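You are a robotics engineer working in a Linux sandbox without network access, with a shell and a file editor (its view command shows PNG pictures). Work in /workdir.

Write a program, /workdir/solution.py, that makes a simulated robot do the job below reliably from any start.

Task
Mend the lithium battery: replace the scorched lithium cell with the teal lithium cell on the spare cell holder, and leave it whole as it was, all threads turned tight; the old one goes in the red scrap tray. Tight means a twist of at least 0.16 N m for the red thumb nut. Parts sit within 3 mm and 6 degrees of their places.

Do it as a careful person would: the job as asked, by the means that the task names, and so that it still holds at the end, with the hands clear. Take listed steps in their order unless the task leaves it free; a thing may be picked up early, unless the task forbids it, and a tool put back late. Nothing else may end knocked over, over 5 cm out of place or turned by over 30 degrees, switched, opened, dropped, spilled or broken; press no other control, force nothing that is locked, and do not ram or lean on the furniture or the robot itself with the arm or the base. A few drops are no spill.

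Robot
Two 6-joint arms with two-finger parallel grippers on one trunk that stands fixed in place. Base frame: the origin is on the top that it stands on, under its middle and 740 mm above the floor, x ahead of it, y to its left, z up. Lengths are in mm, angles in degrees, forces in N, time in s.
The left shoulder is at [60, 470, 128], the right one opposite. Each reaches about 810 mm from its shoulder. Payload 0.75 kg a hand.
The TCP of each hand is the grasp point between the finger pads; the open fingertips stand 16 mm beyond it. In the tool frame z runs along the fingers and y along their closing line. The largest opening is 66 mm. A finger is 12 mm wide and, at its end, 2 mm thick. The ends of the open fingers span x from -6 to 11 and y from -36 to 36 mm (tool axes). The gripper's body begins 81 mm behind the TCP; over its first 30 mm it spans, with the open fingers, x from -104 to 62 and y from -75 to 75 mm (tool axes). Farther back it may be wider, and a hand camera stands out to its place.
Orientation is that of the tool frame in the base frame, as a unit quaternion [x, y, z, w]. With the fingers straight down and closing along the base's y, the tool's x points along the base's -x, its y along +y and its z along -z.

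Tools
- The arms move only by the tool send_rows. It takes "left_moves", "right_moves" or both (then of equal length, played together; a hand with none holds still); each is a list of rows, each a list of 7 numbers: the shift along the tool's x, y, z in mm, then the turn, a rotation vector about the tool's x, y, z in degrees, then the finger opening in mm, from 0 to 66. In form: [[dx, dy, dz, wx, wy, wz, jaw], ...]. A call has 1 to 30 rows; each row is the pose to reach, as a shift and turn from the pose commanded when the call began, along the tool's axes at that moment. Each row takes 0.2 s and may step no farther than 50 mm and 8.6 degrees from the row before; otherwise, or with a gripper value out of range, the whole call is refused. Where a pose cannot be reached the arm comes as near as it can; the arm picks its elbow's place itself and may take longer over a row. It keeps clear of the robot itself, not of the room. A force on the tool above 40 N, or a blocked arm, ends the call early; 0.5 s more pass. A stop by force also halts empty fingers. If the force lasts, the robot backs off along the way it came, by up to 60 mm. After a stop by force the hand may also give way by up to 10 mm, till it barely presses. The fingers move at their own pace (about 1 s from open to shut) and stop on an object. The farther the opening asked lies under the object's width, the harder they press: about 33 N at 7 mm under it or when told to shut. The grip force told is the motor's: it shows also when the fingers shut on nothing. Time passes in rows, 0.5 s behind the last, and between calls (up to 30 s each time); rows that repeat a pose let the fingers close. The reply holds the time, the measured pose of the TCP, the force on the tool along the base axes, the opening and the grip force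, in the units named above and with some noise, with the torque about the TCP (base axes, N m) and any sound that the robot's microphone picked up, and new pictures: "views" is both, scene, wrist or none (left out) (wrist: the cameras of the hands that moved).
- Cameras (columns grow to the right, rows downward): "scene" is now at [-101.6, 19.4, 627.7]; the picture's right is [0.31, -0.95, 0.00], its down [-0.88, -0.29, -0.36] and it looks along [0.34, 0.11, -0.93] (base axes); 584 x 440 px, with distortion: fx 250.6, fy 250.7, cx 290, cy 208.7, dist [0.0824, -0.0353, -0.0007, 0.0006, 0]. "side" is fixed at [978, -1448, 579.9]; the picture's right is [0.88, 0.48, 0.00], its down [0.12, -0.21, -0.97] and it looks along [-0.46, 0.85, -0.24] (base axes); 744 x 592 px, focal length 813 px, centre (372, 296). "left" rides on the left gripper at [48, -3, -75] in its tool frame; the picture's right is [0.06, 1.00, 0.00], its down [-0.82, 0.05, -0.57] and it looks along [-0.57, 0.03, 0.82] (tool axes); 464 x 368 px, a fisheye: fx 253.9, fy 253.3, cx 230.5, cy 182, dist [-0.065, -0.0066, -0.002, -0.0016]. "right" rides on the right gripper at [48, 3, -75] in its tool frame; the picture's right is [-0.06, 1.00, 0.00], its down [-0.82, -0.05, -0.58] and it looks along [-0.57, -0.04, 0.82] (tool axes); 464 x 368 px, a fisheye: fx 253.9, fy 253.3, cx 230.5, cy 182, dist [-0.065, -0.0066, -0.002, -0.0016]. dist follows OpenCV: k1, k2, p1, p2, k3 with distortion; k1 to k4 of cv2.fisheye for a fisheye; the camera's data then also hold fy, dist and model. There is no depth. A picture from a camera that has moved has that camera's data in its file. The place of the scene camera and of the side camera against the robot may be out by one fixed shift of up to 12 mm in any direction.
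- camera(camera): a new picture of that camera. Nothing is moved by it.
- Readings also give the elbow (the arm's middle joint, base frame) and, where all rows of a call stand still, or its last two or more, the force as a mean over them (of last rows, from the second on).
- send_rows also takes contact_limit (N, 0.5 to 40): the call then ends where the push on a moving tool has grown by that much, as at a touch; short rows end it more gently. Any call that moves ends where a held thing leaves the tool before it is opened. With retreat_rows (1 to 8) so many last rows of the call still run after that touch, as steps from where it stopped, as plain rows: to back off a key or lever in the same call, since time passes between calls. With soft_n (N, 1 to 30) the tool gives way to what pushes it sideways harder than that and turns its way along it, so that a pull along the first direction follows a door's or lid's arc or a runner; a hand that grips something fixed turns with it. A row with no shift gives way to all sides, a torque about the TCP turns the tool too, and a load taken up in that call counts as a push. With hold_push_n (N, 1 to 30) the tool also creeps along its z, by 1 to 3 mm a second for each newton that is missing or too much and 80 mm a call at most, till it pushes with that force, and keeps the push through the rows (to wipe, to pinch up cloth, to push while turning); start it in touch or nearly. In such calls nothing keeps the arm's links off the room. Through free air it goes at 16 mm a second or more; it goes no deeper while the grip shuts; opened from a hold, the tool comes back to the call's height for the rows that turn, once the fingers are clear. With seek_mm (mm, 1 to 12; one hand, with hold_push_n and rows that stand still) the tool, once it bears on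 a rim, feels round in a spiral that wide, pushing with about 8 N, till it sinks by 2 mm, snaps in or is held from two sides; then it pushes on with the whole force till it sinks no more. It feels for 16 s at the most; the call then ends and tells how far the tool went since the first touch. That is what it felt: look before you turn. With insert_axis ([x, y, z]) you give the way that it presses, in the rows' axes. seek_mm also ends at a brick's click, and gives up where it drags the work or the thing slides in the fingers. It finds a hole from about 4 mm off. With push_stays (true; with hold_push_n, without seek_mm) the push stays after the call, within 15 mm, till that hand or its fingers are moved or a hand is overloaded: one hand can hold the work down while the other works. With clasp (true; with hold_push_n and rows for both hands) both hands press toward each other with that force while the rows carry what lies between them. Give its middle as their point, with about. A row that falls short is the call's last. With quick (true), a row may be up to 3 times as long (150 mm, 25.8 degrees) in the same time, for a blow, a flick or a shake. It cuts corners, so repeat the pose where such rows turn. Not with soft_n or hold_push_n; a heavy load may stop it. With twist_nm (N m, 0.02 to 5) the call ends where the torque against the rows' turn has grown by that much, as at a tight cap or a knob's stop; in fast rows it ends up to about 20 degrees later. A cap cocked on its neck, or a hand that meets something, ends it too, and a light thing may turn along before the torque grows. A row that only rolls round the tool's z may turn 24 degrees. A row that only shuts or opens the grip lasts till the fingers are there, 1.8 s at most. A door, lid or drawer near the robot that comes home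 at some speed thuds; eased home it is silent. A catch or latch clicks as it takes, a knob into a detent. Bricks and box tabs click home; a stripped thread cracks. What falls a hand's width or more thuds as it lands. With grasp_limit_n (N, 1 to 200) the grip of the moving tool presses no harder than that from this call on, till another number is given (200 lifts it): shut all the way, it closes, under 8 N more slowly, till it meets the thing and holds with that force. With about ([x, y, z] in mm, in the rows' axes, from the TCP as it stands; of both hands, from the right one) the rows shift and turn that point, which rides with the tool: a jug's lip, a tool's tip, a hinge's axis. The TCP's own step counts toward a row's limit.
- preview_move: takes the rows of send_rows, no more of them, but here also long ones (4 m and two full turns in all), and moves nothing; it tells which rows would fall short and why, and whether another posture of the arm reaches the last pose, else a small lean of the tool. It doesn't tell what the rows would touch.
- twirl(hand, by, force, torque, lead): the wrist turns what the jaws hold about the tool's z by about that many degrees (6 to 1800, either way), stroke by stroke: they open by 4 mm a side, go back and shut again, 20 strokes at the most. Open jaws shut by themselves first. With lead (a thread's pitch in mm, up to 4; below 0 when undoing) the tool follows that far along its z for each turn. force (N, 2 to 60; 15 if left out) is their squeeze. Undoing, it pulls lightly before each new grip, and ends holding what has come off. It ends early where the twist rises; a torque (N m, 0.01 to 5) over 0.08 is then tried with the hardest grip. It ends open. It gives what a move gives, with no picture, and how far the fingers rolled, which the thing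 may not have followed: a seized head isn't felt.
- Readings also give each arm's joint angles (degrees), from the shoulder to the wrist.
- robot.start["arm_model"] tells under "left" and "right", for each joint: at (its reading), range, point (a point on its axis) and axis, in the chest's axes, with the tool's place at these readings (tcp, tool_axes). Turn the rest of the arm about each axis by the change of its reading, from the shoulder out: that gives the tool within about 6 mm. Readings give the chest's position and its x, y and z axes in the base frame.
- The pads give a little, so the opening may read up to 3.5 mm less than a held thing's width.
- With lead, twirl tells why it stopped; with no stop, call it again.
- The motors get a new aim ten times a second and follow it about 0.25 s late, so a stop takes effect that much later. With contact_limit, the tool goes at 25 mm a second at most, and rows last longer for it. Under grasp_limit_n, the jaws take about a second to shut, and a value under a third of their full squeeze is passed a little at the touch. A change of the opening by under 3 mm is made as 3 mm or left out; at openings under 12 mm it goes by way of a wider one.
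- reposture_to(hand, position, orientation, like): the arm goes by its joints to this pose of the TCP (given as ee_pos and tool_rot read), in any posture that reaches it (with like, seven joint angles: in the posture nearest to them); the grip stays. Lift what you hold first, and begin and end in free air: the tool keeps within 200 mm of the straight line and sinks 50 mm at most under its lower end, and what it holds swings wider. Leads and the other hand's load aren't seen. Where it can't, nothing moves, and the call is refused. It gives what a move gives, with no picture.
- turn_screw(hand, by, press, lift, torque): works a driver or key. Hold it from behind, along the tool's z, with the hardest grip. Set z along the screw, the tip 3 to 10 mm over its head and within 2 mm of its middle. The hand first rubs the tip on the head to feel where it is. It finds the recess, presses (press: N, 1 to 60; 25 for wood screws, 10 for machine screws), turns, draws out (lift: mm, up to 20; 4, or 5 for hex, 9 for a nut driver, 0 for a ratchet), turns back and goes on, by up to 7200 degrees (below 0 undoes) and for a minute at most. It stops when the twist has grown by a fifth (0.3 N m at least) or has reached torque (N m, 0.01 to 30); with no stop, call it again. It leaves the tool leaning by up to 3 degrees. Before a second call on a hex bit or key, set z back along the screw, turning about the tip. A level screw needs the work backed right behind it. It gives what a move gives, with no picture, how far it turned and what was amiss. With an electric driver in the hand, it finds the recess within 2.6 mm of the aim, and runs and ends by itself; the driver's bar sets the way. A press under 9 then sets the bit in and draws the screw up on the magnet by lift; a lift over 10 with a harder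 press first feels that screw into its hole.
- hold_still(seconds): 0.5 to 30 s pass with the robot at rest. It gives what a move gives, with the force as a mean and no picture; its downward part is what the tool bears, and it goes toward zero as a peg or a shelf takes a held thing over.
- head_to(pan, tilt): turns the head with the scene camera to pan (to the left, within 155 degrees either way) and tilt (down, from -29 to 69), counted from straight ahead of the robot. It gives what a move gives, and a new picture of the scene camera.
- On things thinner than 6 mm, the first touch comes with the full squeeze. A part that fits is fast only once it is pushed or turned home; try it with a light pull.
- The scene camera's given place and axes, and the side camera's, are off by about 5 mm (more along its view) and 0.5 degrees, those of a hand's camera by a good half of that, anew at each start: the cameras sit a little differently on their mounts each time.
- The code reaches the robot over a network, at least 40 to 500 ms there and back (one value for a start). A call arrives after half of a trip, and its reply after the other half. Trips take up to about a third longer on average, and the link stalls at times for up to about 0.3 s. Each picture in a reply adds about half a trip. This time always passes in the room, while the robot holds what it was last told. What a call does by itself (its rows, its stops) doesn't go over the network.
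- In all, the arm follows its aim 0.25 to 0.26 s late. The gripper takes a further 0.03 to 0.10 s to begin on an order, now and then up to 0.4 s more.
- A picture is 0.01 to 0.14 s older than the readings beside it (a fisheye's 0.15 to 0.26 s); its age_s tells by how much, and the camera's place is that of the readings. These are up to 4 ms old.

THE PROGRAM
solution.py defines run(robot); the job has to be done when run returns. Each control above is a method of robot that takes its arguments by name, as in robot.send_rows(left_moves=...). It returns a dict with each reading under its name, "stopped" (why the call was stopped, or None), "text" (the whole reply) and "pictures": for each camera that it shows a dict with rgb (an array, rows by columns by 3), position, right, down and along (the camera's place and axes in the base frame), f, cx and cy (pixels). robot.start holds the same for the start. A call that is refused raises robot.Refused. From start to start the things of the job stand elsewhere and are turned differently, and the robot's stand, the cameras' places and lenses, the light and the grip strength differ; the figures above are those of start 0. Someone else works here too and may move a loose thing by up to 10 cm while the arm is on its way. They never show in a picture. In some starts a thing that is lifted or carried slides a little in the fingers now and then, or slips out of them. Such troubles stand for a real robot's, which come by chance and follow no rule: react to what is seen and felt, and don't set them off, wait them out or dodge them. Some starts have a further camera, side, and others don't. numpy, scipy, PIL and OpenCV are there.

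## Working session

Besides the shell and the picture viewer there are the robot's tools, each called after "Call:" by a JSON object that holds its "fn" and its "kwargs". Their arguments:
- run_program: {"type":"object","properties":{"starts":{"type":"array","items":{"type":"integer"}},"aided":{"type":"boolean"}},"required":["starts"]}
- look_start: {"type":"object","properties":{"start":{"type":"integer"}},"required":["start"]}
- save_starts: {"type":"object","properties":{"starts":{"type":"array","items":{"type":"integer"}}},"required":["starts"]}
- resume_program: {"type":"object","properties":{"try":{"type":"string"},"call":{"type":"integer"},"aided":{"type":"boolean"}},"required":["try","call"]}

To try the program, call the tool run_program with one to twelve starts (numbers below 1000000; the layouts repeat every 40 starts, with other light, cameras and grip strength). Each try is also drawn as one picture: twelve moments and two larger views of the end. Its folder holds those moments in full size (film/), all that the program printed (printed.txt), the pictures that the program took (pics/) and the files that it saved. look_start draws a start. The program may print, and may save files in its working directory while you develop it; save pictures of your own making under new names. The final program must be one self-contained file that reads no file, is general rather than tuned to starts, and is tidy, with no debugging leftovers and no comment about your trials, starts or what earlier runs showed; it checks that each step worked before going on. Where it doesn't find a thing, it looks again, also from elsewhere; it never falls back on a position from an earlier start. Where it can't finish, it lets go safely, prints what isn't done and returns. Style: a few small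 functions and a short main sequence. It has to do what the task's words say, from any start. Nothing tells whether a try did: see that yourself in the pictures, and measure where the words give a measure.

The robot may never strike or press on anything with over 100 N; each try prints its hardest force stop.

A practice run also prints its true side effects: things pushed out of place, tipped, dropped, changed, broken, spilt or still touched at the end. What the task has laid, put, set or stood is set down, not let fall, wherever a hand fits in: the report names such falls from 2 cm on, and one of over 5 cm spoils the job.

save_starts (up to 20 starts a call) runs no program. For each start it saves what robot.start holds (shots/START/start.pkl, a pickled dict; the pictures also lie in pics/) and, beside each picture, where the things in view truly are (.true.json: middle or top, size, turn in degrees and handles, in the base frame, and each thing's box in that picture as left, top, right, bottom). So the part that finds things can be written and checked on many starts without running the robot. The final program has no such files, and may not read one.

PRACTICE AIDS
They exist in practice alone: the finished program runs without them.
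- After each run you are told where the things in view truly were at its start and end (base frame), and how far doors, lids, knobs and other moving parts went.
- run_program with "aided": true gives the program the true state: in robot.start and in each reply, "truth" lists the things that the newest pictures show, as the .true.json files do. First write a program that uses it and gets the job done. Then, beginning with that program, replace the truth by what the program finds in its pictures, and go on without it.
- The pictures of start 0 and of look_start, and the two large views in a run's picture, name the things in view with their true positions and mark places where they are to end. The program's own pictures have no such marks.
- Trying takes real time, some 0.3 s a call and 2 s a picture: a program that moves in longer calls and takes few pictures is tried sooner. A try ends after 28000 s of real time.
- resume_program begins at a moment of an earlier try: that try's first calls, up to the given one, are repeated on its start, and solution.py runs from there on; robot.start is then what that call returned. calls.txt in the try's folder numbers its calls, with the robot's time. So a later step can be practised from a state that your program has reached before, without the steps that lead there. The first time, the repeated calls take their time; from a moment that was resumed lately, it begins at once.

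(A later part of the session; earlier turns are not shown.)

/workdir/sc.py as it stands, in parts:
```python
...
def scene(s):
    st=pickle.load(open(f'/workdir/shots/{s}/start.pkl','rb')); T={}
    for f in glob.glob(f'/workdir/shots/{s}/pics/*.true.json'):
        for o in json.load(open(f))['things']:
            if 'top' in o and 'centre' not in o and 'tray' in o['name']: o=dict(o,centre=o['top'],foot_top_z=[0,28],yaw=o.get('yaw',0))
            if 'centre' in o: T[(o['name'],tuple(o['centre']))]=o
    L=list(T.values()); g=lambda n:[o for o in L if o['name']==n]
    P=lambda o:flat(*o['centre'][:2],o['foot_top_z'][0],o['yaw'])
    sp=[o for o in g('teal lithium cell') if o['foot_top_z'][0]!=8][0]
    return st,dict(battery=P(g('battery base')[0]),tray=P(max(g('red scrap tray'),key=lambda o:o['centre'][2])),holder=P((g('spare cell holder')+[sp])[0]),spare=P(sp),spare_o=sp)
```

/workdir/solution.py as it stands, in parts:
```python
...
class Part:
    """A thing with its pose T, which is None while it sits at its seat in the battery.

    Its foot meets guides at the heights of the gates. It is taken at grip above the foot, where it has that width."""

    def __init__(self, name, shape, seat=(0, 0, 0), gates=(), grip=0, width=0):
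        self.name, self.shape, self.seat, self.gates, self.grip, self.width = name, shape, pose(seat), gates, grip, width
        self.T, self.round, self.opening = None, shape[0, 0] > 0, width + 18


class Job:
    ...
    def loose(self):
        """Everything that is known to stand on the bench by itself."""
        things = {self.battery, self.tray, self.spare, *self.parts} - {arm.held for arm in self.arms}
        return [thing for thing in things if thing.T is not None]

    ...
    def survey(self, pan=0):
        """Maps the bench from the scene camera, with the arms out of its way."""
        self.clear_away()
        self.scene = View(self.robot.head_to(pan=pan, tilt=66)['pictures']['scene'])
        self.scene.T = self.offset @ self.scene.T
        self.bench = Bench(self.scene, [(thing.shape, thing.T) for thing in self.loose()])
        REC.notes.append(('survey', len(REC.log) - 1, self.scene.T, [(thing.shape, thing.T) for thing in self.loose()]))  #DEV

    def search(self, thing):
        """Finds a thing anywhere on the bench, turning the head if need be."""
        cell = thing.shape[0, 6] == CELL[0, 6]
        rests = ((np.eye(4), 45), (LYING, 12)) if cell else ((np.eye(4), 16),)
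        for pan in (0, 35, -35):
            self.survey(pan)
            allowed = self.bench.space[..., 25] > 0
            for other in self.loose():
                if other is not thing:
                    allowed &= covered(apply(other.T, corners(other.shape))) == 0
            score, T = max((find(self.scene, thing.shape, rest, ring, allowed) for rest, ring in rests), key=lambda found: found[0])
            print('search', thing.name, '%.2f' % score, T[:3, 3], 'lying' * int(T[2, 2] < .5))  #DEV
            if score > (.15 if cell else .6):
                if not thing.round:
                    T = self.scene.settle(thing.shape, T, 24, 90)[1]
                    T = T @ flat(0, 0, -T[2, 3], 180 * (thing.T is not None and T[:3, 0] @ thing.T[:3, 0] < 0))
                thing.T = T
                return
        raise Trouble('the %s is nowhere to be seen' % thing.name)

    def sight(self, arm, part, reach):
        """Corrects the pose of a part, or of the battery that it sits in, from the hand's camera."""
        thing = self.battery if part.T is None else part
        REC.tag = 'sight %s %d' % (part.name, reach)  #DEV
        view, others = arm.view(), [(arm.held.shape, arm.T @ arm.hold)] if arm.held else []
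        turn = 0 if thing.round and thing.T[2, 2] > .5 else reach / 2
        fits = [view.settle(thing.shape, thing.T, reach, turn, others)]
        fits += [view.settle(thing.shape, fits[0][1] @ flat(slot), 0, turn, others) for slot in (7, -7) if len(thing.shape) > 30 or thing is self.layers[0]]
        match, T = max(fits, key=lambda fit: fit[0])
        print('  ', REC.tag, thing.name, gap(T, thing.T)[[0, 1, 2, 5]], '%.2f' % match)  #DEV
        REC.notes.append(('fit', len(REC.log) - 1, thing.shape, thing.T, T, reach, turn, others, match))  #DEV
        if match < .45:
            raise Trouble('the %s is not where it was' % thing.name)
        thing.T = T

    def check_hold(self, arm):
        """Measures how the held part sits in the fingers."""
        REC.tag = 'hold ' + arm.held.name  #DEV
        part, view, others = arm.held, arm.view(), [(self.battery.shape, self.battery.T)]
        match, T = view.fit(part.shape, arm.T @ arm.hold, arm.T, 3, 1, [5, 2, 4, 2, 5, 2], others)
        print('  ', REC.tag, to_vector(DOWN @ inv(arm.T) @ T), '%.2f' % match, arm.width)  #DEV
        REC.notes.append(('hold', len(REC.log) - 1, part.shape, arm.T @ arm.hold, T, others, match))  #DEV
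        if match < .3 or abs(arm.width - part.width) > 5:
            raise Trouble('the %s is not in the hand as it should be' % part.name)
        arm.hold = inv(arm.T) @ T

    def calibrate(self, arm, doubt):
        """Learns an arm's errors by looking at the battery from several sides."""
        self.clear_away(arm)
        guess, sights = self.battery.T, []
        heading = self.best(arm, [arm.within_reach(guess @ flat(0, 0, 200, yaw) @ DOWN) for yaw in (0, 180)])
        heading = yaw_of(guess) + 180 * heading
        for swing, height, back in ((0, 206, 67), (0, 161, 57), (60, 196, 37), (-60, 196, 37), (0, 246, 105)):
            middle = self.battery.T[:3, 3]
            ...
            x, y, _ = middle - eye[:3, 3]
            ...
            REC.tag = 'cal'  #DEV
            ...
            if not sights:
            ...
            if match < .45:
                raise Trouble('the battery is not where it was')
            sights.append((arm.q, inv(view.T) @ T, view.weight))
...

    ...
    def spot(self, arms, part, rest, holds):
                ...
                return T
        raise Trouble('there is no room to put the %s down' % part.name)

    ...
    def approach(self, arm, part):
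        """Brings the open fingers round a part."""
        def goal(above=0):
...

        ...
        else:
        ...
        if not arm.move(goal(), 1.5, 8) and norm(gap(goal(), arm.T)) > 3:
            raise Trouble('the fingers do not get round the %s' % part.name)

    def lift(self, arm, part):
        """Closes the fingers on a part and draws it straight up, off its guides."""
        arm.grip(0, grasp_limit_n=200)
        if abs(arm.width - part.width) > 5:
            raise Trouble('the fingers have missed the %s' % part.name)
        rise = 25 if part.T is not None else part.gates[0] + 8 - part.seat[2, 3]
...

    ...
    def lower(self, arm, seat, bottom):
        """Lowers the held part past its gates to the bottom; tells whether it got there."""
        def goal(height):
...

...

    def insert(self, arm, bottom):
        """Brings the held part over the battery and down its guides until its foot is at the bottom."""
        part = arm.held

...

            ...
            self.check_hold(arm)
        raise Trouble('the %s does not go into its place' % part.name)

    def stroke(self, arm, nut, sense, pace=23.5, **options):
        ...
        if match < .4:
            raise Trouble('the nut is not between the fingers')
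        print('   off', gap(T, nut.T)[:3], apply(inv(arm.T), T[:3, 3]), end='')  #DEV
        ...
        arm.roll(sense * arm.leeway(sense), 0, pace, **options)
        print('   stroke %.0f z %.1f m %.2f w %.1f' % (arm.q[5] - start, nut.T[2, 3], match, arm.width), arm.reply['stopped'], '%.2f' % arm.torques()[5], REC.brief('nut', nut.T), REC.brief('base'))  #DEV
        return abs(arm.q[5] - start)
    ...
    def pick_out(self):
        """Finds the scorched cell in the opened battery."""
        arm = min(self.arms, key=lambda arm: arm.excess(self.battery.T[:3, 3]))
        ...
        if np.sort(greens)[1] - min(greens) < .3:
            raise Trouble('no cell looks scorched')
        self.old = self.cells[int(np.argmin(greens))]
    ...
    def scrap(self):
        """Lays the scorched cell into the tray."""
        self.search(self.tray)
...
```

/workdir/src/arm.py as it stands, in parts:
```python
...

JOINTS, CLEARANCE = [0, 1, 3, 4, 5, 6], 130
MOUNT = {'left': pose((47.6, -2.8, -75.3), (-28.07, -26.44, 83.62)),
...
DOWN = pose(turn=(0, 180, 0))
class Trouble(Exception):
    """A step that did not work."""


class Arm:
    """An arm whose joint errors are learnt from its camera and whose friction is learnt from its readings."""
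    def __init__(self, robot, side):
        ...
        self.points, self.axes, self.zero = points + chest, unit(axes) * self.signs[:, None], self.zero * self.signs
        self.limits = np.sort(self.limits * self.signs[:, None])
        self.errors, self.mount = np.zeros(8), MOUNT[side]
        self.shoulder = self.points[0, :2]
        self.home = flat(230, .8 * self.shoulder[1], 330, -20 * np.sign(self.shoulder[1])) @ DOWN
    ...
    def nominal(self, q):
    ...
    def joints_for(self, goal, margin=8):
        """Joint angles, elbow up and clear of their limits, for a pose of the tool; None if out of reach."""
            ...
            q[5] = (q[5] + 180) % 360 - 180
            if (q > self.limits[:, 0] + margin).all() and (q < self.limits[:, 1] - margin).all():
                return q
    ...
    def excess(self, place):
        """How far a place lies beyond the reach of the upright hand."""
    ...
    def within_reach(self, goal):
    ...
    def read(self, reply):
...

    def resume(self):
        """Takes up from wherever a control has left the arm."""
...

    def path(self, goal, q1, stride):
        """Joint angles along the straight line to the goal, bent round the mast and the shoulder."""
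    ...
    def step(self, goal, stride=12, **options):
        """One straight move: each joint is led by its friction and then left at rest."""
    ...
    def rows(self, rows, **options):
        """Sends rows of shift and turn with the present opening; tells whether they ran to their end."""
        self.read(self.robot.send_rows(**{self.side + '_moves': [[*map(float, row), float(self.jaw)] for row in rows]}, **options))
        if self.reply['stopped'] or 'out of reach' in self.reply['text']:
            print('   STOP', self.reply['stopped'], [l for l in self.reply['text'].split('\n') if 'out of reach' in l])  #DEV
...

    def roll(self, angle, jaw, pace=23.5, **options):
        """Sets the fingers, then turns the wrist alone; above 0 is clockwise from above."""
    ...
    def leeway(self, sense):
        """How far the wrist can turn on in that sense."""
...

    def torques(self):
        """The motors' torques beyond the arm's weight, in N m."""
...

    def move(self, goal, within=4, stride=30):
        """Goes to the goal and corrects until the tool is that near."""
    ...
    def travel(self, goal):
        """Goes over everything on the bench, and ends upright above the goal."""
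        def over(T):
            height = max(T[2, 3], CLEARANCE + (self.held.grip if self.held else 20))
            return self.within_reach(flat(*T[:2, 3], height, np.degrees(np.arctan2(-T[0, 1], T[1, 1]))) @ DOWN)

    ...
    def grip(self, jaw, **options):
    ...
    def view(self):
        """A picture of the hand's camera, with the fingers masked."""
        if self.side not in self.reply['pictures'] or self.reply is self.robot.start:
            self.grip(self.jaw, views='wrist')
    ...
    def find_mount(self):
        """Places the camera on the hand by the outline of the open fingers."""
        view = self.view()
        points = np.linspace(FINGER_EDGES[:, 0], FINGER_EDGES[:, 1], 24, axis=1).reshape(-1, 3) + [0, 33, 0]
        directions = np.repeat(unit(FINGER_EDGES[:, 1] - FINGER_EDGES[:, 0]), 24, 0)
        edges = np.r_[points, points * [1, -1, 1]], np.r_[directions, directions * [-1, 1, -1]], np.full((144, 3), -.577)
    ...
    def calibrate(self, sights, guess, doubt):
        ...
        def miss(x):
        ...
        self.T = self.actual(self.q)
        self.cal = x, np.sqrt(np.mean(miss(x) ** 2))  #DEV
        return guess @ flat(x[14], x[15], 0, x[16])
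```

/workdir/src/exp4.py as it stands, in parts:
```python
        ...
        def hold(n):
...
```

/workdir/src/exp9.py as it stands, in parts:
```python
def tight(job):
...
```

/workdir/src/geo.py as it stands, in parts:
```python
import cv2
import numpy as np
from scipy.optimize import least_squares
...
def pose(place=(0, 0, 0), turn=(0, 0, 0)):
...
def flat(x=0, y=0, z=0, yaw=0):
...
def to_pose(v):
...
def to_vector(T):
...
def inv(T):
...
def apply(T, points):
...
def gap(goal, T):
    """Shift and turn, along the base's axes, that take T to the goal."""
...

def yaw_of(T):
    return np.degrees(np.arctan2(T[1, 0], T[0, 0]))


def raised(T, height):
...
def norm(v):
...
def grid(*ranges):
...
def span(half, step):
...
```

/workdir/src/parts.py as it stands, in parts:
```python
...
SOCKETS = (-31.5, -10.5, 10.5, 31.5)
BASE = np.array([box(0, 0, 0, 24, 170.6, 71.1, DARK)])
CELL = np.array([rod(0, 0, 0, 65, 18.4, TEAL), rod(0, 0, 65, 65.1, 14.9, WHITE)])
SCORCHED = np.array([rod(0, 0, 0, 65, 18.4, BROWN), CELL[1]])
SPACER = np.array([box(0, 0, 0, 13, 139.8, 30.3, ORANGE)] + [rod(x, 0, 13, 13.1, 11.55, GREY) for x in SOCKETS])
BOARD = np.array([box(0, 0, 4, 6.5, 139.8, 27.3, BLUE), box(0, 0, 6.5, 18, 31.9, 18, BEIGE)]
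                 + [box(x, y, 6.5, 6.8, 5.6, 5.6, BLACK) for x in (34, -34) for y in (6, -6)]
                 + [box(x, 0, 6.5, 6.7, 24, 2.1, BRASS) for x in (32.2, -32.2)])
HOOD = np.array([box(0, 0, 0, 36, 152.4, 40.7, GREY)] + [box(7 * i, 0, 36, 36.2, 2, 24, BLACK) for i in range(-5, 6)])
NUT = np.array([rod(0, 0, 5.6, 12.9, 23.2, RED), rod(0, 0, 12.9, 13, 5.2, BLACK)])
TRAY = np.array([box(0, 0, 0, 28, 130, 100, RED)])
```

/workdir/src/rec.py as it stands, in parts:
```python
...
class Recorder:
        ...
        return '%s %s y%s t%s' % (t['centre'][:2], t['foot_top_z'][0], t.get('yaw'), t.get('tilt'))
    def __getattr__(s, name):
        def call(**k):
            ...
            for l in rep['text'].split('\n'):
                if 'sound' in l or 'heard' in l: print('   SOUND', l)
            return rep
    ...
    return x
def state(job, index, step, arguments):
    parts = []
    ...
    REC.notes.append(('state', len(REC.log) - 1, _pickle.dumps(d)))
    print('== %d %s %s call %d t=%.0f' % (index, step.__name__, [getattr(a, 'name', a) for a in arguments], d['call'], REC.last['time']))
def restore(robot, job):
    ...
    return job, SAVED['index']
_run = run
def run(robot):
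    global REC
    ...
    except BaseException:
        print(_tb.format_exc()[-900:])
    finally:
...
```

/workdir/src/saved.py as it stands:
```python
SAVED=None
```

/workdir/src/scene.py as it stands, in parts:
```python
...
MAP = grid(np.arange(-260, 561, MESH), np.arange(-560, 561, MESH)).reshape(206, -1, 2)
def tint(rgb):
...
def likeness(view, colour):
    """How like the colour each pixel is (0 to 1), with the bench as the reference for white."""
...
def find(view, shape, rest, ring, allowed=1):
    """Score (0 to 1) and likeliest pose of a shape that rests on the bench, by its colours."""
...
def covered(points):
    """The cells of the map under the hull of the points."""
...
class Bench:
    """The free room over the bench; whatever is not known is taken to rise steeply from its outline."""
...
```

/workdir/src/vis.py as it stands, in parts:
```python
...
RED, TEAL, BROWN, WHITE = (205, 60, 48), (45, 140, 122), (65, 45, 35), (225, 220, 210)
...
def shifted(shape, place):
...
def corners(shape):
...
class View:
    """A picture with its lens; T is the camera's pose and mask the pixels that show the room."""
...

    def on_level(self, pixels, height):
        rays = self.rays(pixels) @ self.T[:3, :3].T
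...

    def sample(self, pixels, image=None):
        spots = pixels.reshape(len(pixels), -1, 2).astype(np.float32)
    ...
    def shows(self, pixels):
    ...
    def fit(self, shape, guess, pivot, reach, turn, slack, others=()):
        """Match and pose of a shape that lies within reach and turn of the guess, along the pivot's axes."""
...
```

View /workdir/v/m.png

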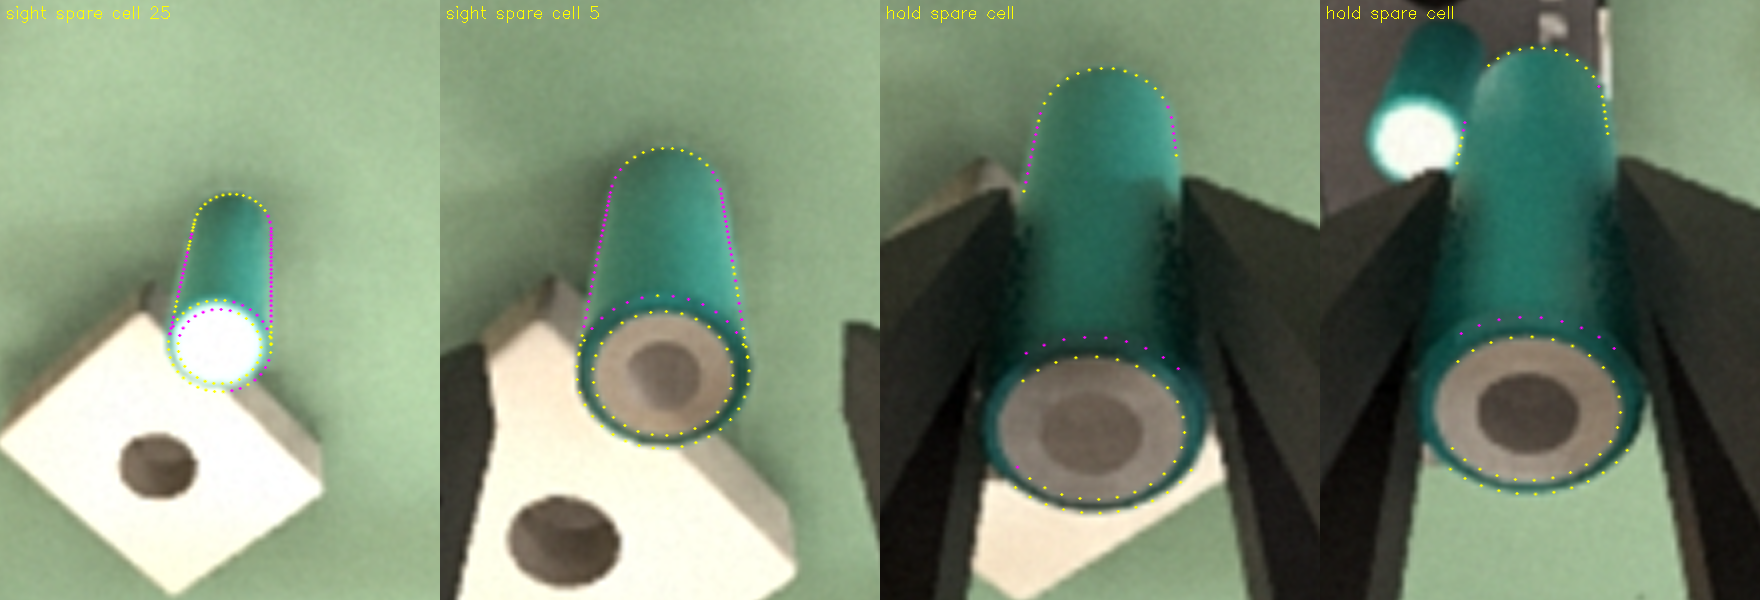

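```bash
cd /workdir && mkdir -p old/src_ctx2 && cp src/*.py old/src_ctx2/ && cat > src/job.py <<'E'
from arm import *
# ---------------------------------------------------------------- the things of the job

BODY = np.r_[grid([-104, -60, -20, 20, 62], [-75, -38, 0, 38, 75], [-81]), [[62, 0, -62], [62, 0, -140], [62, 0, -200]]]
FINGERS = np.array([(x, side * y, z) for side in (1, -1) for x, y, z in ((2, 2, 16), (2, 14, -10), (2, 40, -45))])
LYING = pose((32.5, 0, 9), (0, -90, 0))
ACROSS = pose((9, 0, 32.5), (0, 90, 0)) @ DOWN
ASLANT = pose((0, 0, 48), (0, 50, 0)) @ pose((3, 0, 9)) @ DOWN
THREAD_START, OVER_POSTS = 100.3, 114


class Part:
    """A thing with its pose T, which is None while it sits at its seat in the battery.

    Its foot meets guides at the heights of the gates. It is taken at grip above the foot, where it has that width."""

    def __init__(self, name, shape, seat=(0, 0, 0), gates=(), grip=0, width=0):
        self.name, self.shape, self.seat, self.gates, self.grip, self.width = name, shape, pose(seat), gates, grip, width
        self.T, self.opening, self.round, self.is_cell = None, width + 18, shape[0, 0] > 0, shape is CELL
        self.least_match = .3 if self.is_cell else .5

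    def lies(self):
        return self.T is not None and self.T[2, 2] < .5

    def grasps(self):
        """Poses of the tool, in the part's frame, in which it can be taken from above."""
        if self.lies():
            return [ACROSS, ACROSS @ flat(yaw=180)]
        return [flat(0, 0, self.grip, yaw) @ DOWN for yaw in range(0, 360, 20 if self.round and self.T is not None else 180)]


class Workplace:
    """Where everything is, and the ways of finding that out."""

    def __init__(self, robot):
        self.robot, self.arms, self.offset = robot, [Arm(robot, side) for side in ('left', 'right')], np.eye(4)
        *self.cells, self.spare = [Part('cell', CELL, (x, 0, 8), (73, 24, 14), 54, 18) for x in (*SOCKETS, 0)]
        self.layers = [Part('spacer', SPACER, (0, 0, 64), (104, 73, 70), 19, 30),
                       Part('board', BOARD, (0, 0, 73), (104, 79), 24, 18),
                       Part('hood', HOOD, (0, 0, 60), (104, 71, 66), 32, 41)]
        self.nuts = [Part('nut', NUT, (x, 0, 96), (104,), 18.5, 23) for x in (60, -60)]
        self.parts = self.cells + self.layers + self.nuts
        self.battery, self.tray = Part('battery', BASE), Part('tray', TRAY)
        self.restack()

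    def stack(self, without=None):
        return np.vstack([BASE] + [shifted(p.shape, p.seat[:3, 3]) for p in self.parts if p.T is None and p is not without])

    def restack(self):
        self.battery.shape = self.stack()

    def place(self, part):
        return self.battery.T @ part.seat if part.T is None else part.T

    def loose(self):
        """Everything that is known to stand on the bench by itself."""
        things = {self.battery, self.tray, self.spare, *self.parts} - {arm.held for arm in self.arms}
        return [thing for thing in things if thing.T is not None]

    def nearest(self, T):
        """The arm nearest to a place, with the other one out of its way."""
        arm = min(self.arms, key=lambda arm: arm.excess(T[:3, 3]))
        self.clear_away(arm)
        return arm

    def clear_away(self, but=None):
        for arm in self.arms:
            if arm is not but and norm(gap(arm.home, arm.T)) > 60:
                arm.travel(arm.home)

    def rate(self, arm, goal, roll=0):
        """How good a pose of the tool is: much room round the hand, and the wrist near this roll."""
        q = arm.joints_for(goal)
        if q is None or arm.joints_for(arm.within_reach(raised(goal, 35))) is None:
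            return -999
        return min(self.bench.room(apply(goal, BODY)), 30) - abs(q[[3, 5]] - [0, roll]).sum() / 15

    def facing(self, arm, T, height, yaws=range(0, 360, 30)):
        """The place of T, turned by whichever of the yaws suits the hand that high above it."""
        options = [flat(*T[:2, 3], 0, yaw_of(T) + yaw) for yaw in yaws]
        return max(options, key=lambda option: self.rate(arm, arm.within_reach(raised(option, height) @ DOWN)))

    def look_at(self, arm, T, height, back):
        """A picture from the hand's camera, taken that far back from a place along its x, or as near as can be."""
        eye = arm.within_reach(flat(*T[:2, 3], height, yaw_of(T)) @ pose((48 - back, 0, 0))) @ pose((-48, 0, 0))
        x, y, _ = T[:3, 3] - eye[:3, 3]
        arm.jaw = 0 if arm.held else 66
        arm.travel(flat(*eye[:3, 3], np.degrees(np.arctan2(y, x))) @ pose((48, 0, 0)) @ DOWN)
        return arm.view()

    def survey(self, pan=0):
        """Maps the bench from the scene camera, with the arms out of its way."""
        self.clear_away()
        view = View(self.robot.head_to(pan=pan, tilt=66)['pictures']['scene'])
        view.T = self.offset @ view.T
        self.bench = Bench(view, [(thing.shape, thing.T) for thing in self.loose()])
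        REC.notes.append(('survey', len(REC.log) - 1, view.T, [(thing.shape, thing.T) for thing in self.loose()]))  #DEV
        return view

    def guesses(self, view, thing, allowed=True):
        """Score and likeliest pose in a picture for each way in which a thing can rest."""
        allowed = allowed & (self.bench.space[..., 25] > 0)
        for other in self.loose():
            if other is not thing:
                allowed &= covered(apply(other.T, corners(other.shape))) == 0
        rests = ((np.eye(4), 45), (LYING, 12)) if thing.is_cell else ((np.eye(4), 16),)
        return [find(view, thing.shape, rest, ring, allowed) for rest, ring in rests]

    def sightings(self, thing):
        """Where the scene camera takes a thing to be, as the head turns."""
        for pan in (0, 35, -35):
            view = self.survey(pan)
            score, T = max(self.guesses(view, thing), key=lambda guess: guess[0])
            print('scene', thing.name, '%.2f' % score, T[:3, 3], 'lying' * int(T[2, 2] < .5))  #DEV
            if score > (.15 if thing.round else .5):
                yield T if thing.round else view.settle(thing.shape, T, 24, 90)[1]

    def confirm(self, thing, near):
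        """Looks for a thing round a place with a hand's camera, and notes its pose if it is there."""
        arm = self.nearest(near)
        REC.tag = 'confirm ' + thing.name  #DEV
        view = self.look_at(arm, self.facing(arm, near, 230), 230, 65)
        guesses = self.guesses(view, thing, norm(MAP - near[:2, 3]) < 130)
        fits = [self.settle(arm, view, thing, T, 20) for score, T in guesses if score > .1]
        print('   confirm', thing.name, [(round(float(s), 2), T[:3, 3]) for s, T in guesses], [(round(float(s), 2), T[:3, 3]) for s, T in fits])  #DEV
        match, T = max(fits, key=lambda fit: fit[0], default=(0, None))
        if match > thing.least_match:
            turned = not thing.round and T[:3, 0] @ (T if thing is self.tray else self.place(thing))[:3, 0] < 0
            thing.T = T @ flat(yaw=180 * turned)
            self.restack()
        return match > thing.least_match

    def search(self, thing):
        """Finds a thing anywhere on the bench: from the head first, then by going over it with the hands."""
        if any(self.confirm(thing, T) for T in self.sightings(thing)):
            return
        last = (self.battery.T if thing.T is None else thing.T)[:2, 3]
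        places = [place for place in grid(range(0, 400, 110), range(-330, 331, 165)) if self.bench.room(np.array([[*place, 200]])) > 90]
        if not any(self.confirm(thing, flat(*place)) for place in [last] + sorted(places, key=lambda place: norm(place - last))):
            raise Trouble('the %s is nowhere to be seen' % thing.name)

    def settle(self, arm, view, thing, guess, reach):
        """Match and pose of a thing near the guess in a picture of the hand's camera."""
        others = [(arm.held.shape, arm.T @ arm.hold)] if arm.held else []
        turn = 0 if thing.round and guess[2, 2] > .5 else reach / 2
        fits = [view.settle(thing.shape, guess, reach, turn, others)]
        if self.layers[-1] is thing or self.layers[-1].T is None and thing is self.battery:
            fits += [view.settle(thing.shape, fits[0][1] @ flat(slot), 0, turn, others) for slot in (7, -7)]
        match, T = max(fits, key=lambda fit: fit[0])
        REC.notes.append(('fit', len(REC.log) - 1, thing.shape, guess, T, reach, turn, others, match))  #DEV
        return match, T

    def sight(self, arm, part, reach):
        """Corrects the pose of a part, or of the battery that it sits in, from the hand's camera."""
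        thing = self.battery if part.T is None else part
        REC.tag = 'sight %s %d' % (part.name, reach)  #DEV
        match, T = self.settle(arm, arm.view(), thing, thing.T, reach)
        print('  ', REC.tag, thing.name, gap(T, thing.T)[[0, 1, 2, 5]], '%.2f' % match)  #DEV
        if match < thing.least_match:
            raise Trouble('the %s is not where it was' % thing.name, thing)
        thing.T = T

    def check_hold(self, arm):
        """Measures how the held part sits in the fingers."""
        REC.tag = 'hold ' + arm.held.name  #DEV
        part, view, guess, others = arm.held, arm.view(), arm.T @ arm.hold, [(self.battery.shape, self.battery.T)]
        match, T = view.fit(part.shape, guess, arm.T, 3, 1, [5, 2, 4, 2, 5, 2], others)
        before, after = (view.pixels(apply(inv(view.T) @ P, corners(part.shape))) for P in (guess, T))
        print('  ', REC.tag, to_vector(inv(guess) @ T), 'z %.1f' % (inv(arm.T) @ T)[2, 3], '%.2f' % match, arm.width, 'px %.1f' % norm(after - before).max())  #DEV
        REC.notes.append(('hold', len(REC.log) - 1, part.shape, guess, T, others, match))  #DEV
        if match < .3:
            raise Trouble('the %s is not in the hand as it should be' % part.name)
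        if norm(after - before).max() > 1.2:
            arm.hold = inv(arm.T) @ T

    def check_seat(self, arm, part):
        """Makes sure that a part sits in its place in the battery."""
        self.sight(arm, part, 6)
        REC.tag = 'seat ' + part.name  #DEV
        seat, others = self.place(part), [(self.stack(without=part), self.battery.T)]
        match, T = arm.view().fit(part.shape, seat, seat, 3, 0, [3, 3, 3, 1, 2, 2], others)
        print('  ', REC.tag, to_vector(inv(seat) @ T), '%.2f' % match)  #DEV
        REC.notes.append(('hold', len(REC.log) - 1, part.shape, seat, T, others, match))  #DEV
        if match < .3 or norm(gap(T, seat)[:3]) > 3:
            raise Trouble('the %s does not sit in its place' % part.name)

    def calibrate(self, arm, doubt):
        """Learns an arm's errors by looking at the battery from several sides."""
        self.clear_away(arm)
        arm.find_mount()
        guess, sights, shape, slack = self.battery.T, [], self.battery.shape, [30, 30, 10, 4, 4, 8]
        heading = yaw_of(self.facing(arm, guess, 200, (0, 180)))
        for swing, height, back in ((0, 206, 67), (0, 161, 57), (60, 196, 37), (-60, 196, 37), (0, 246, 105)):
            REC.tag = 'cal'  #DEV
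            view = self.look_at(arm, flat(*self.battery.T[:3, 3], heading + swing), height, back)
            T = view.fit(shape, self.battery.T, raised(self.battery.T, 100), *((12, 4) if sights else (45, 10)), slack)[1]
            if not sights:
                tilted = [T @ pose((0, 0, 100), tilt) @ pose((0, 0, -100)) for tilt in grid(span(4.5, 4.5), span(4.5, 4.5), [0])]
                T = max((view.fit(shape, T, raised(T, 100), 3, 1, slack) for T in tilted), key=lambda fit: fit[0])[1]
            match, T = view.fit(shape, T, T, 0, 0, slack)
            print('   cal', to_vector(inv(self.battery.T) @ T), '%.2f' % match)  #DEV
            sights.append((arm.q, inv(view.T) @ T, view.weight))
            if match < .5:
                raise Trouble('the battery is not where it was')
            self.battery.T, miss = arm.calibrate(sights, guess, doubt)
        print(arm.side, arm.errors, '%.2f' % miss)  #DEV
        if miss > 1.2:
            raise Trouble('the views of the battery do not agree')

    def prepare(self):
        """Finds the battery, brings the arms and the scene camera to agree on it, and finds the tray and the spare."""
        self.battery.T = self.spot_battery()
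        for arm, doubt in zip(sorted(self.arms, key=lambda arm: arm.excess(self.battery.T[:3, 3])), (20, 2)):
            self.calibrate(arm, doubt)
        self.offset = pose(self.battery.T[:3, 3] - self.spot_battery()[:3, 3]) @ self.offset
        print('offset', self.offset[:3, 3])  #DEV
        if norm(self.offset[:3, 3]) > 30:
            self.offset = np.eye(4)
            raise Trouble('the battery is not where it was')
        self.spare.name = 'spare cell'
        self.search(self.tray)
        self.search(self.spare)

    def spot_battery(self):
        for T in self.sightings(self.battery):
            return raised(T, -T[2, 3])
        raise Trouble('the battery is nowhere to be seen')


# ---------------------------------------------------------------- handling

class Job(Workplace):
    def spot(self, arms, part, rest, grasps):
        """A free place for the part at rest, which these arms reach and the first can serve with all the grasps."""
        half = abs(apply(rest, corners(part.shape))).max(0)
        hand = np.r_[BODY, FINGERS + np.sign(FINGERS) * [0, part.opening / 2, 0]]
        points = np.vstack([grid(span(half[0], half[0] / 6), span(half[1], half[1]), [0])] + [apply(rest @ g, hand) for g in grasps])
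        options = grid(MAP[::3, 0, 0], MAP[0, ::3, 1], [0])
        for arm in arms:
            options = options[(arm.excess(options + [0, 0, 90]) < 0) & (norm(options[:, :2] - arm.shoulder) > 230)]
        yaws, away = np.arange(0, 360, 20), options[:, :2] - arms[0].shoulder
        room = np.stack([self.bench.room(options[:, None] + apply(flat(yaw=yaw), points)) for yaw in yaws], 1)
        heading = yaws + heading_of(rest @ grasps[0]) - np.degrees(np.arctan2(away[:, 1:], away[:, :1]))
        score = np.minimum(room, 32) - abs((heading + 180) % 360 - 180) / 40
        score -= (norm(options - self.battery.T[:3, 3]) + norm(away))[:, None] / 60
        for i, j in zip(*np.unravel_index(np.argsort(-score, None)[:1500], score.shape)):
            T = flat(*options[i], yaws[j]) @ rest
            if room[i, j] > 6 and all(arms[0].joints_for(T @ grasp, 12) is not None for grasp in grasps):
                print('   spot', part.name, options[i], yaws[j], room[i, j])  #DEV
                return T
        raise Trouble('there is no room to put the %s down' % part.name)

    def approach(self, arm, part, grasps):
        """Brings the open fingers round a part."""
        def goal(above=0):
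            return raised(self.place(part), above) @ grasp

        places = [self.place(part)] + [self.battery.T @ part.seat] * (part in self.layers)
        grasp, arm.jaw = max(grasps, key=lambda grasp: sum(self.rate(arm, T @ grasp) for T in places)), 66
        arm.travel(goal() @ pose((25, 0, 0)))
        self.sight(arm, part, 25)
        arm.jaw = part.opening
        arm.move(arm.within_reach(goal(32)), 2.5)
        self.sight(arm, part, 5)
        arm.move(goal(14), 1.5, 12)
        if not arm.move(goal(), 1.5, 8) and norm(gap(goal(), arm.T)) > 3:
            raise Trouble('the fingers do not get round the %s' % part.name)

    def take(self, arm, part, grasps=None):
        """Closes the fingers on a part and draws it straight up, off its guides."""
        self.clear_away(arm)
        self.approach(arm, part, grasps or part.grasps())
        T = self.unscrew(arm, part) if part in self.nuts and part.T is None else self.place(part)
        arm.grip(0)
        if abs(arm.width - part.width) > 5:
            raise Trouble('the fingers have missed the %s' % part.name, part)
        rise = 25 if part.T is not None else part.gates[0] + 8 - part.seat[2, 3]
        part.T, arm.held, arm.hold = T, part, inv(arm.T) @ T
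        self.restack()
        arm.step(raised(arm.T, rise), 6)
        self.check_hold(arm)

    def bring(self, part, target):
        """Gets a part into a hand that reaches the target too, by way of the bench if need be; gives that arm."""
        for arm in self.arms:
            if arm.held is part and arm.excess(target) <= 0:
                return arm
            if arm.held:
                self.park(arm)
        if part is self.spare and part.lies():
            self.stand_up(part)
        places = np.array([self.place(part)[:3, 3] + [0, 0, part.grip + (80 if part.T is None else 30)], target])
        arm = min(self.arms, key=lambda arm: arm.excess(places).max())
        if arm.excess(places).max() > 0:
            giver, arm = sorted(self.arms, key=lambda arm: arm.excess(places[0]))
            self.survey()
            self.take(giver, part)
            self.park(giver, arm)
        self.take(arm, part)
        return arm

    def let_go(self, arm, part, T):
        part.T, arm.held = T, None
        self.restack()
        arm.grip(part.opening)
        arm.step(arm.within_reach(raised(arm.T, 32)), 10)

    def set_down(self, arm, T):
        arm.travel(T @ inv(arm.hold))
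        arm.move(raised(T, 20) @ inv(arm.hold), 4)
        self.check_hold(arm)
        arm.move(raised(T, 6) @ inv(arm.hold), 2.5, 8)
        arm.step(raised(T, -1) @ inv(arm.hold), 3)
        self.let_go(arm, arm.held, T)

    def park(self, *arms):
        """Sets down what the first of the arms holds, where all of them reach it."""
        arm, part = arms[0], arms[0].held
        self.set_down(arm, self.spot(arms, part, LYING if abs(arm.hold[2, 2]) < .3 else np.eye(4), [inv(arm.hold)]))
        self.sight(arm, part, 8)

    def stand_up(self, cell):
        raise Trouble('lying')

    def lower(self, arm, seat, bottom):
        """Lowers the held part past its gates to the bottom; tells whether it got there."""
        def goal(height):
            return raised(seat, height - arm.held.seat[2, 3]) @ inv(arm.hold)

        def height():
            return -gap(goal(0), arm.T)[2]

        for gate in arm.held.gates:
            if height() > gate + 4:
                arm.move(goal(gate + 4), .8, 6)
            before = to_vector(inv(seat) @ arm.T @ arm.hold)[:2]  #DEV
            for _ in range(3):
                arm.step(goal(max(gate - 8, bottom - 1)), 2)
                print('   gate', gate, before, to_vector(inv(seat) @ arm.T @ arm.hold)[[0, 1, 5]], 'at %.1f' % height())  #DEV
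                if height() < gate - 3.2:
                    break
            if height() > gate - 2:
                return False
        return True

    def insert(self, arm, bottom):
        """Brings the held part over the battery and down its guides until its foot is at the bottom."""
        def above(seat, aside=(0, 0, 0)):
            return arm.within_reach(self.battery.T @ raised(seat, OVER_POSTS - seat[2, 3]) @ inv(arm.hold) @ pose(aside))

        part, is_nut = arm.held, arm.held in self.nuts
        asides = [(0, side * (2 * part.shape[0, 5] + 6), 0) for side in (1, -1)]
        if part.round:
            seats = [flat(*part.seat[:3, 3], yaw - heading_of(inv(arm.hold))) for yaw in range(0, 360, 20 if is_nut else 180)]
            part.seat = max(seats, key=lambda seat: self.rate(arm, self.battery.T @ seat @ inv(arm.hold), -120 * is_nut))
            asides = [(-30, 0, 0)]
        aside = max(asides, key=lambda aside: self.rate(arm, above(part.seat, aside)))
        arm.travel(above(part.seat, aside))
        self.sight(arm, self.battery, 25)
        for nudge in ((0, 0), (0, 0), (0, 0), (1.2, 0), (-1.2, 0), (0, 1.2), (0, -1.2)):
            arm.move(above(part.seat, aside), 3)
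            self.sight(arm, self.battery, 6)
            self.check_hold(arm)
            arm.move(above(part.seat), 2)
            if self.lower(arm, self.battery.T @ part.seat @ flat(*nudge), bottom):
                return
            arm.step(arm.within_reach(raised(arm.T, OVER_POSTS - (arm.T @ arm.hold)[2, 3])), 6)
            self.check_hold(arm)
        raise Trouble('the %s does not go into its place' % part.name)

    def stroke(self, arm, nut, T, sense, pace=23.5, **options):
        """Winds the open hand back, centres it on the nut at T and turns that; gives its new pose and the angle."""
        arm.roll(-sense * arm.leeway(-sense), nut.opening, views='wrist')
        REC.tag = 'stroke'  #DEV
        match, seen = arm.view().settle(NUT, T, 4, 0)
        if match < .35:
            raise Trouble('the nut is not between the fingers', self.battery)
        print('   off', gap(seen, T)[:3], end='')  #DEV
        T = flat(*(seen if norm(gap(seen, T)[:2]) > 2.5 else T)[:2, 3], seen[2, 3], heading_of(arm.T))
        if norm(gap(raised(T, nut.grip), arm.T)[:3]) > 2:
            arm.move(raised(T, nut.grip) @ DOWN, 1.3)
        start = arm.q[5]
        arm.roll(sense * arm.leeway(sense), 0, pace, **options)
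        print(' stroke %.0f z %.1f m %.2f w %.1f' % (arm.q[5] - start, T[2, 3], match, arm.width), '%.2f' % arm.twist(), REC.nut(T))  #DEV
        return flat(*T[:3, 3], heading_of(arm.T)), abs(arm.q[5] - start)

    def unscrew(self, arm, nut):
        """Turns a nut until it has risen off its thread; gives its pose."""
        T, total = self.place(nut), 0
        while total < 3600:
            T, angle = self.stroke(arm, nut, T, -1)
            total += max(angle, 90)
            if total > 2200 and T[2, 3] - self.battery.T[2, 3] > THREAD_START - 1.5:
                return T
        raise Trouble('the nut does not come off')

    def screw_on(self, arm, nut):
        """Starts the held nut on its thread and turns it until the twist, less the drag of the wrist, is tight."""
        arm.roll(arm.leeway(1), 0, twist_nm=.2)
        T, arm.held, nut.T, drags = flat(*(arm.T @ arm.hold)[:3, 3]), None, None, []
        self.restack()
        for _ in range(14):
            T = self.stroke(arm, nut, T, 1, 15, twist_nm=.15)[0]
            if not arm.reply['stopped']:
                drags.append(arm.twist())
            elif drags and arm.tighten(np.median(drags)) and T[2, 3] - self.battery.T[2, 3] < THREAD_START - 2:
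                return
        raise Trouble('the nut does not come tight')

    # ------------------------------------------------------------ steps

    def remove(self, part):
        if part.T is None:
            self.survey()
            self.take(self.nearest(self.place(part)), part)
        for arm in self.arms:
            if arm.held:
                self.park(arm)

    def pick_out(self):
        """Finds the scorched cell in the opened battery."""
        arm = self.nearest(self.battery.T)
        view, greens = self.look_at(arm, self.facing(arm, self.battery.T, 150, (90, -90)), 150, 93), []
        self.sight(arm, self.battery, 25)
        for cell in self.cells:
            pixels = view.pixels(apply(inv(view.T) @ self.place(cell), grid([-3, 0, 3], [0], [25, 35, 45])))
            greens.append(-np.median(tint(view.sample(pixels))[:, 0]))
        print('greens', np.array(greens))  #DEV
        if np.sort(greens)[1] - min(greens) < .3:
            raise Trouble('no cell looks scorched')
        self.old = self.cells[int(np.argmin(greens))]
        self.old.name, self.old.shape, self.spare.seat = 'scorched cell', SCORCHED, self.old.seat
        self.parts.insert(0, self.spare)
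        self.restack()

    def look_into_tray(self, arm):
        """Corrects the pose of the tray; tells whether something lies in it."""
        view = self.look_at(arm, self.facing(arm, self.tray.T, 190), 190, 45)
        self.sight(arm, self.tray, 30)
        pixels = view.pixels(apply(inv(view.T) @ self.tray.T, grid(span(54, 3), span(39, 3), [8])))
        print('   tray', np.mean((view.sample(pixels, likeness(view, RED))[:, 0] < .5) & view.shows(pixels)))  #DEV
        return np.mean((view.sample(pixels, likeness(view, RED))[:, 0] < .5) & view.shows(pixels)) > .04

    def scrap(self):
        """Lays the scorched cell into the tray."""
        if self.old in self.loose() and self.look_into_tray(self.nearest(self.tray.T)):
            return
        arm = self.bring(self.old, self.tray.T[:3, 3] + [0, 0, 84])
        self.look_into_tray(arm)
        rest = raised(LYING, 4) if abs(arm.hold[2, 2]) < .3 else pose((25, 0, 12), (0, -55, 0))
        poses = [self.tray.T @ flat(yaw=yaw) @ rest for yaw in range(0, 360, 20)]
        self.set_down(arm, max(poses, key=lambda T: self.rate(arm, T @ inv(arm.hold))))
        if not self.look_into_tray(arm):
            raise Trouble('the scorched cell is not in the tray', self.old)

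    def refit(self, part):
        arm = self.bring(part, apply(self.battery.T, [*part.seat[:2, 3], OVER_POSTS + min(part.grip, 28)]))
        self.insert(arm, THREAD_START if part in self.nuts else part.seat[2, 3])
        if part in self.nuts:
            self.screw_on(arm, part)
        self.let_go(arm, part, None)
        self.check_seat(arm, part)

    def recover(self, lost):
        """Opens and lifts the empty hands, and looks for what has gone astray."""
        for arm in self.arms:
            if arm.held and arm.held is lost:
                lost.T, arm.held = arm.T @ arm.hold, None
                if norm(gap(self.battery.T @ lost.seat, lost.T)[:2]) < 5:
                    lost.T, lost = None, None
                self.restack()
            if not arm.held and arm.T[2, 3] < 200:
                arm.grip(min(arm.width + 18, 66))
                arm.step(arm.within_reach(raised(arm.T, 45)), 10)
        if lost:
            with suppress(Trouble):
                self.search(lost)

    def attempt(self, step, *arguments):
        """Does a step, trying again from the state that a failure leaves; tells whether it worked."""
        trouble = None
        for _ in range(5):
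            try:
                if trouble:
                    self.recover(trouble.thing)
                step(*arguments)
                return True
            except Trouble as error:
                print('Trouble:', error)
                print('   at call', REC.base + len(REC.log) - 1, 't=%.0f' % REC.last['time'])  #DEV
                trouble = error
        return False

    def withdraw(self):
        """Sets down whatever is still held, and takes the hands away."""
        for arm in self.arms:
            if arm.held:
                self.park(arm)
        self.clear_away()


def steps(job):
    outside_in = job.nuts + job.layers[::-1]
    return ([('find the things', job.prepare)]
            + [('take off the ' + part.name, job.remove, part) for part in outside_in]
            + [('find the scorched cell', job.pick_out), ('put it into the tray', job.scrap)]
            + [('fit the ' + part.name, job.refit, part) for part in [job.spare] + outside_in[::-1]])


def run(robot):
    job = Job(robot)
    job, first = restore(robot, job)  #DEV
    todo = steps(job)
    todo = todo[first:]; count = len(steps(job))  #DEV
    while todo and job.attempt(*todo[0][1:]):
        todo.pop(0)
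        state(job, count - len(todo), todo[0][0] if todo else 'end')  #DEV
    job.attempt(job.withdraw)
    print('Not done: ' + ', '.join(step[0] for step in todo) if todo else 'The battery is mended.')
E
python3 - <<'E'
s=open('/workdir/src/arm.py').read()
s=s.replace('''    """A step that did not work."""
''','''    """A step that did not work, with the thing that has to be looked for, if any."""

    def __init__(self, message, thing=None):
        super().__init__(message)
        self.thing = thing
''')
s=s.replace('''            if (q > self.limits[:, 0] + margin).all() and (q < self.limits[:, 1] - margin).all():''','''            if (q > self.limits[:, 0] + margin).all() and (q < self.limits[:, 1] - margin).all():''')
s=s.replace('''        self.limits = np.sort(self.limits * self.signs[:, None])
''','''        self.limits = np.sort(self.limits * self.signs[:, None])
        self.limits[3], self.limits[4, 0] = (-100, 100), 15
''')
old=s[s.index("        if self.reply['stopped'] or 'out of reach'"):s.index("    def roll(self")]
new='''        whole = not self.reply['stopped'] and 'out of reach' not in self.reply['text']
        if whole:
            self.command = self.command @ to_pose(np.array(rows[-1], float))
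        else:
            print('   STOP', str(self.reply['stopped'])[:120], [l for l in self.reply['text'].split('\\n') if 'out of reach' in l])  #DEV
            self.command, self.doubt = self.nominal(self.q), 2
        if self.held and self.width < self.held.width - 6:
            raise Trouble('the %s has slipped out of the fingers' % self.held.name, self.held)
        return whole

'''
s=s.replace(old,new)
old=s[s.index("    def resume(self)"):s.index("    def path(self")]
s=s.replace(old,'')
old=s[s.index("    def torques(self)"):s.index("    def move(self")]
new='''    def twist(self):
        """The torque of the wrist's motor, in N m."""
        return -self.nominal(self.q)[:3, 2] @ self.reply[self.side + '_moment']

    def tighten(self, drag):
        """Turns what is gripped on in small steps; tells whether the twist beyond the drag got well over TIGHT."""
        twists = [0, 0]
        while min(twists[-2:]) < 1.4 * TIGHT and len(twists) < 12 and self.leeway(1) > 8:
            self.roll(7, 0)
            twists.append(self.twist() - drag)
        print('   tighten drag %.2f' % drag, np.array(twists[2:]) * 100)  #DEV
        return min(twists[-2:]) > 1.15 * TIGHT

'''
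s=s.replace(old,new)
s=s.replace("JOINTS, CLEARANCE = [0, 1, 3, 4, 5, 6], 130","JOINTS, CLEARANCE, TIGHT = [0, 1, 3, 4, 5, 6], 130, .16")
s=s.replace("flat(*T[:2, 3], height, np.degrees(np.arctan2(-T[0, 1], T[1, 1]))) @ DOWN","flat(*T[:2, 3], height, heading_of(T)) @ DOWN")
s=s.replace('''        self.cal = x, np.sqrt(np.mean(miss(x) ** 2))  #DEV
        return guess @ flat(x[14], x[15], 0, x[16])''','''        return guess @ flat(x[14], x[15], 0, x[16]), np.sqrt(np.mean(miss(x) ** 2))''')
s=s.replace('''        """Places the camera on the hand by the outline of the open fingers."""
        view = self.view()
''','''        """Places the camera on the hand by the outline of the open fingers."""
        self.grip(66, views='wrist')
        view = self.view()
''')
open('/workdir/src/arm.py','w').write(s)
s=open('/workdir/src/geo.py').read()
s=s.replace("import cv2\n","from contextlib import suppress\n\nimport cv2\n",1)
s=s.replace('''def yaw_of(T):
    return np.degrees(np.arctan2(T[1, 0], T[0, 0]))
''','''def yaw_of(T):
    """The turn about the vertical, by the y axis, which stays level in all poses used here."""
    return np.degrees(np.arctan2(-T[0, 1], T[1, 1]))
''')
open('/workdir/src/geo.py','w').write(s)
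for f in ('arm','job'):
    s=open('/workdir/src/%s.py'%f).read().replace('heading_of','yaw_of'); open('/workdir/src/%s.py'%f,'w').write(s)
s=open('/workdir/src/vis.py').read()
old=s[s.index("    def on_level"):s.index("    def sample")]
open('/workdir/src/vis.py','w').write(s.replace(old,''))
s=open('/workdir/src/rec.py').read()
s=s.replace("def state(job, index, step, arguments):","def state(job, index, name):")
s=s.replace("""    print('== %d %s %s call %d t=%.0f' % (index, step.__name__, [getattr(a, 'name', a) for a in arguments], d['call'], REC.last['time']))""","""    print('== %d %s call %d t=%.0f' % (index, name, d['call'], REC.last['time']))""")
s=s.replace("    def __getattr__(s, name):","""    def nut(s, T):
        N = [t for t in s.true if 'nut' in t['name']]; B = [t for t in s.true if 'base' in t['name']]
        if not N or not B: return ''
        n = min(N, key=lambda t: norm(np.array(t['centre'][:2]) - T[:2, 3])); b = B[0]
        return 'z%d rel %d tilt %d base %s %d' % (n['foot_top_z'][0], (b['yaw'] - n['yaw'] + 180) % 360 - 180, n['tilt'], b['centre'][:2], b['yaw'])
    def __getattr__(s, name):""")
s=s.replace("if 'sound' in l or 'heard' in l: print","if 'sound' in l or 'heard' in l or 'microphone' in l: print")
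open('/workdir/src/rec.py','w').write(s)
E
python3 mkres.py; cat t9.py | head -30
```

```text
62280 solution.py
from sc import *
from scene import *
import time
BAT=np.vstack([BASE,shifted(HOOD,(0,0,60)),shifted(NUT,(60,0,96)),shifted(NUT,(-60,0,96))])
LY=pose((-32.5,0,9),(0,90,0)); ims=[]
for s in range(40):
    st,t=scene(s); v=View(st['pictures']['scene']); t0=time.time(); line='%2d'%s
    for k,shape,rest,ring in (('battery',BAT,pose(),20),('tray',TRAY,pose(),14),('spare',CELL,pose(),45),('spare',CELL,LY,12)):
        T,sc=find(v,shape,rest,ring)
        if k!='spare': m,T=v.settle(shape,T,12,10 if k=='battery' else 90); line+=' m%.2f'%m
        if k=='battery': B=T
        mid=apply(T,(0,0,32.5 if k=='spare' else 0)); e=mid[:2]-t[k][:2,3]
        T2,sc2=find(v,shape,rest,ring,norm(MAP-mid[:2])>70)
        dy=(yaw_of(T)-yaw_of(t[k])+90)%180-90
        line+=' %s %3.0f %3.0f %3.0f %.2f (%.2f) |'%(k[:3],*e,dy if k!='spare' else 0,sc,sc2)
    b=Bench(v,[(BAT,B)]); im=np.dstack([(b.space[...,0]>0)*255,(b.space[...,8]>0)*255,(b.space[...,20]>0)*255]).astype(np.uint8)[::-1,::-1].copy(); ims.append(im)
    print(line,'%.1f'%(time.time()-t0))
mont(ims,'v/m.png',7,1)
```

```bash
cd /workdir && python3 - <<'E'
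s=open('src/rec.py').read()
s=s.replace("_run = run\n","""import builtins as _bi
def print(*a, **k):
    with open('debug.txt', 'a') as f: _bi.print(*a, **k, file=f)
    if a and str(a[0]).startswith(('Trouble:', 'Not done', 'The battery is', 'CRASH')): _bi.print(*a)
_run = run
""").replace("print(_tb.format_exc()[-900:])","print('CRASH', _tb.format_exc()[-700:])")
open('src/rec.py','w').write(s)
E
python3 mkres.py
```

```text
62499 solution.py
```

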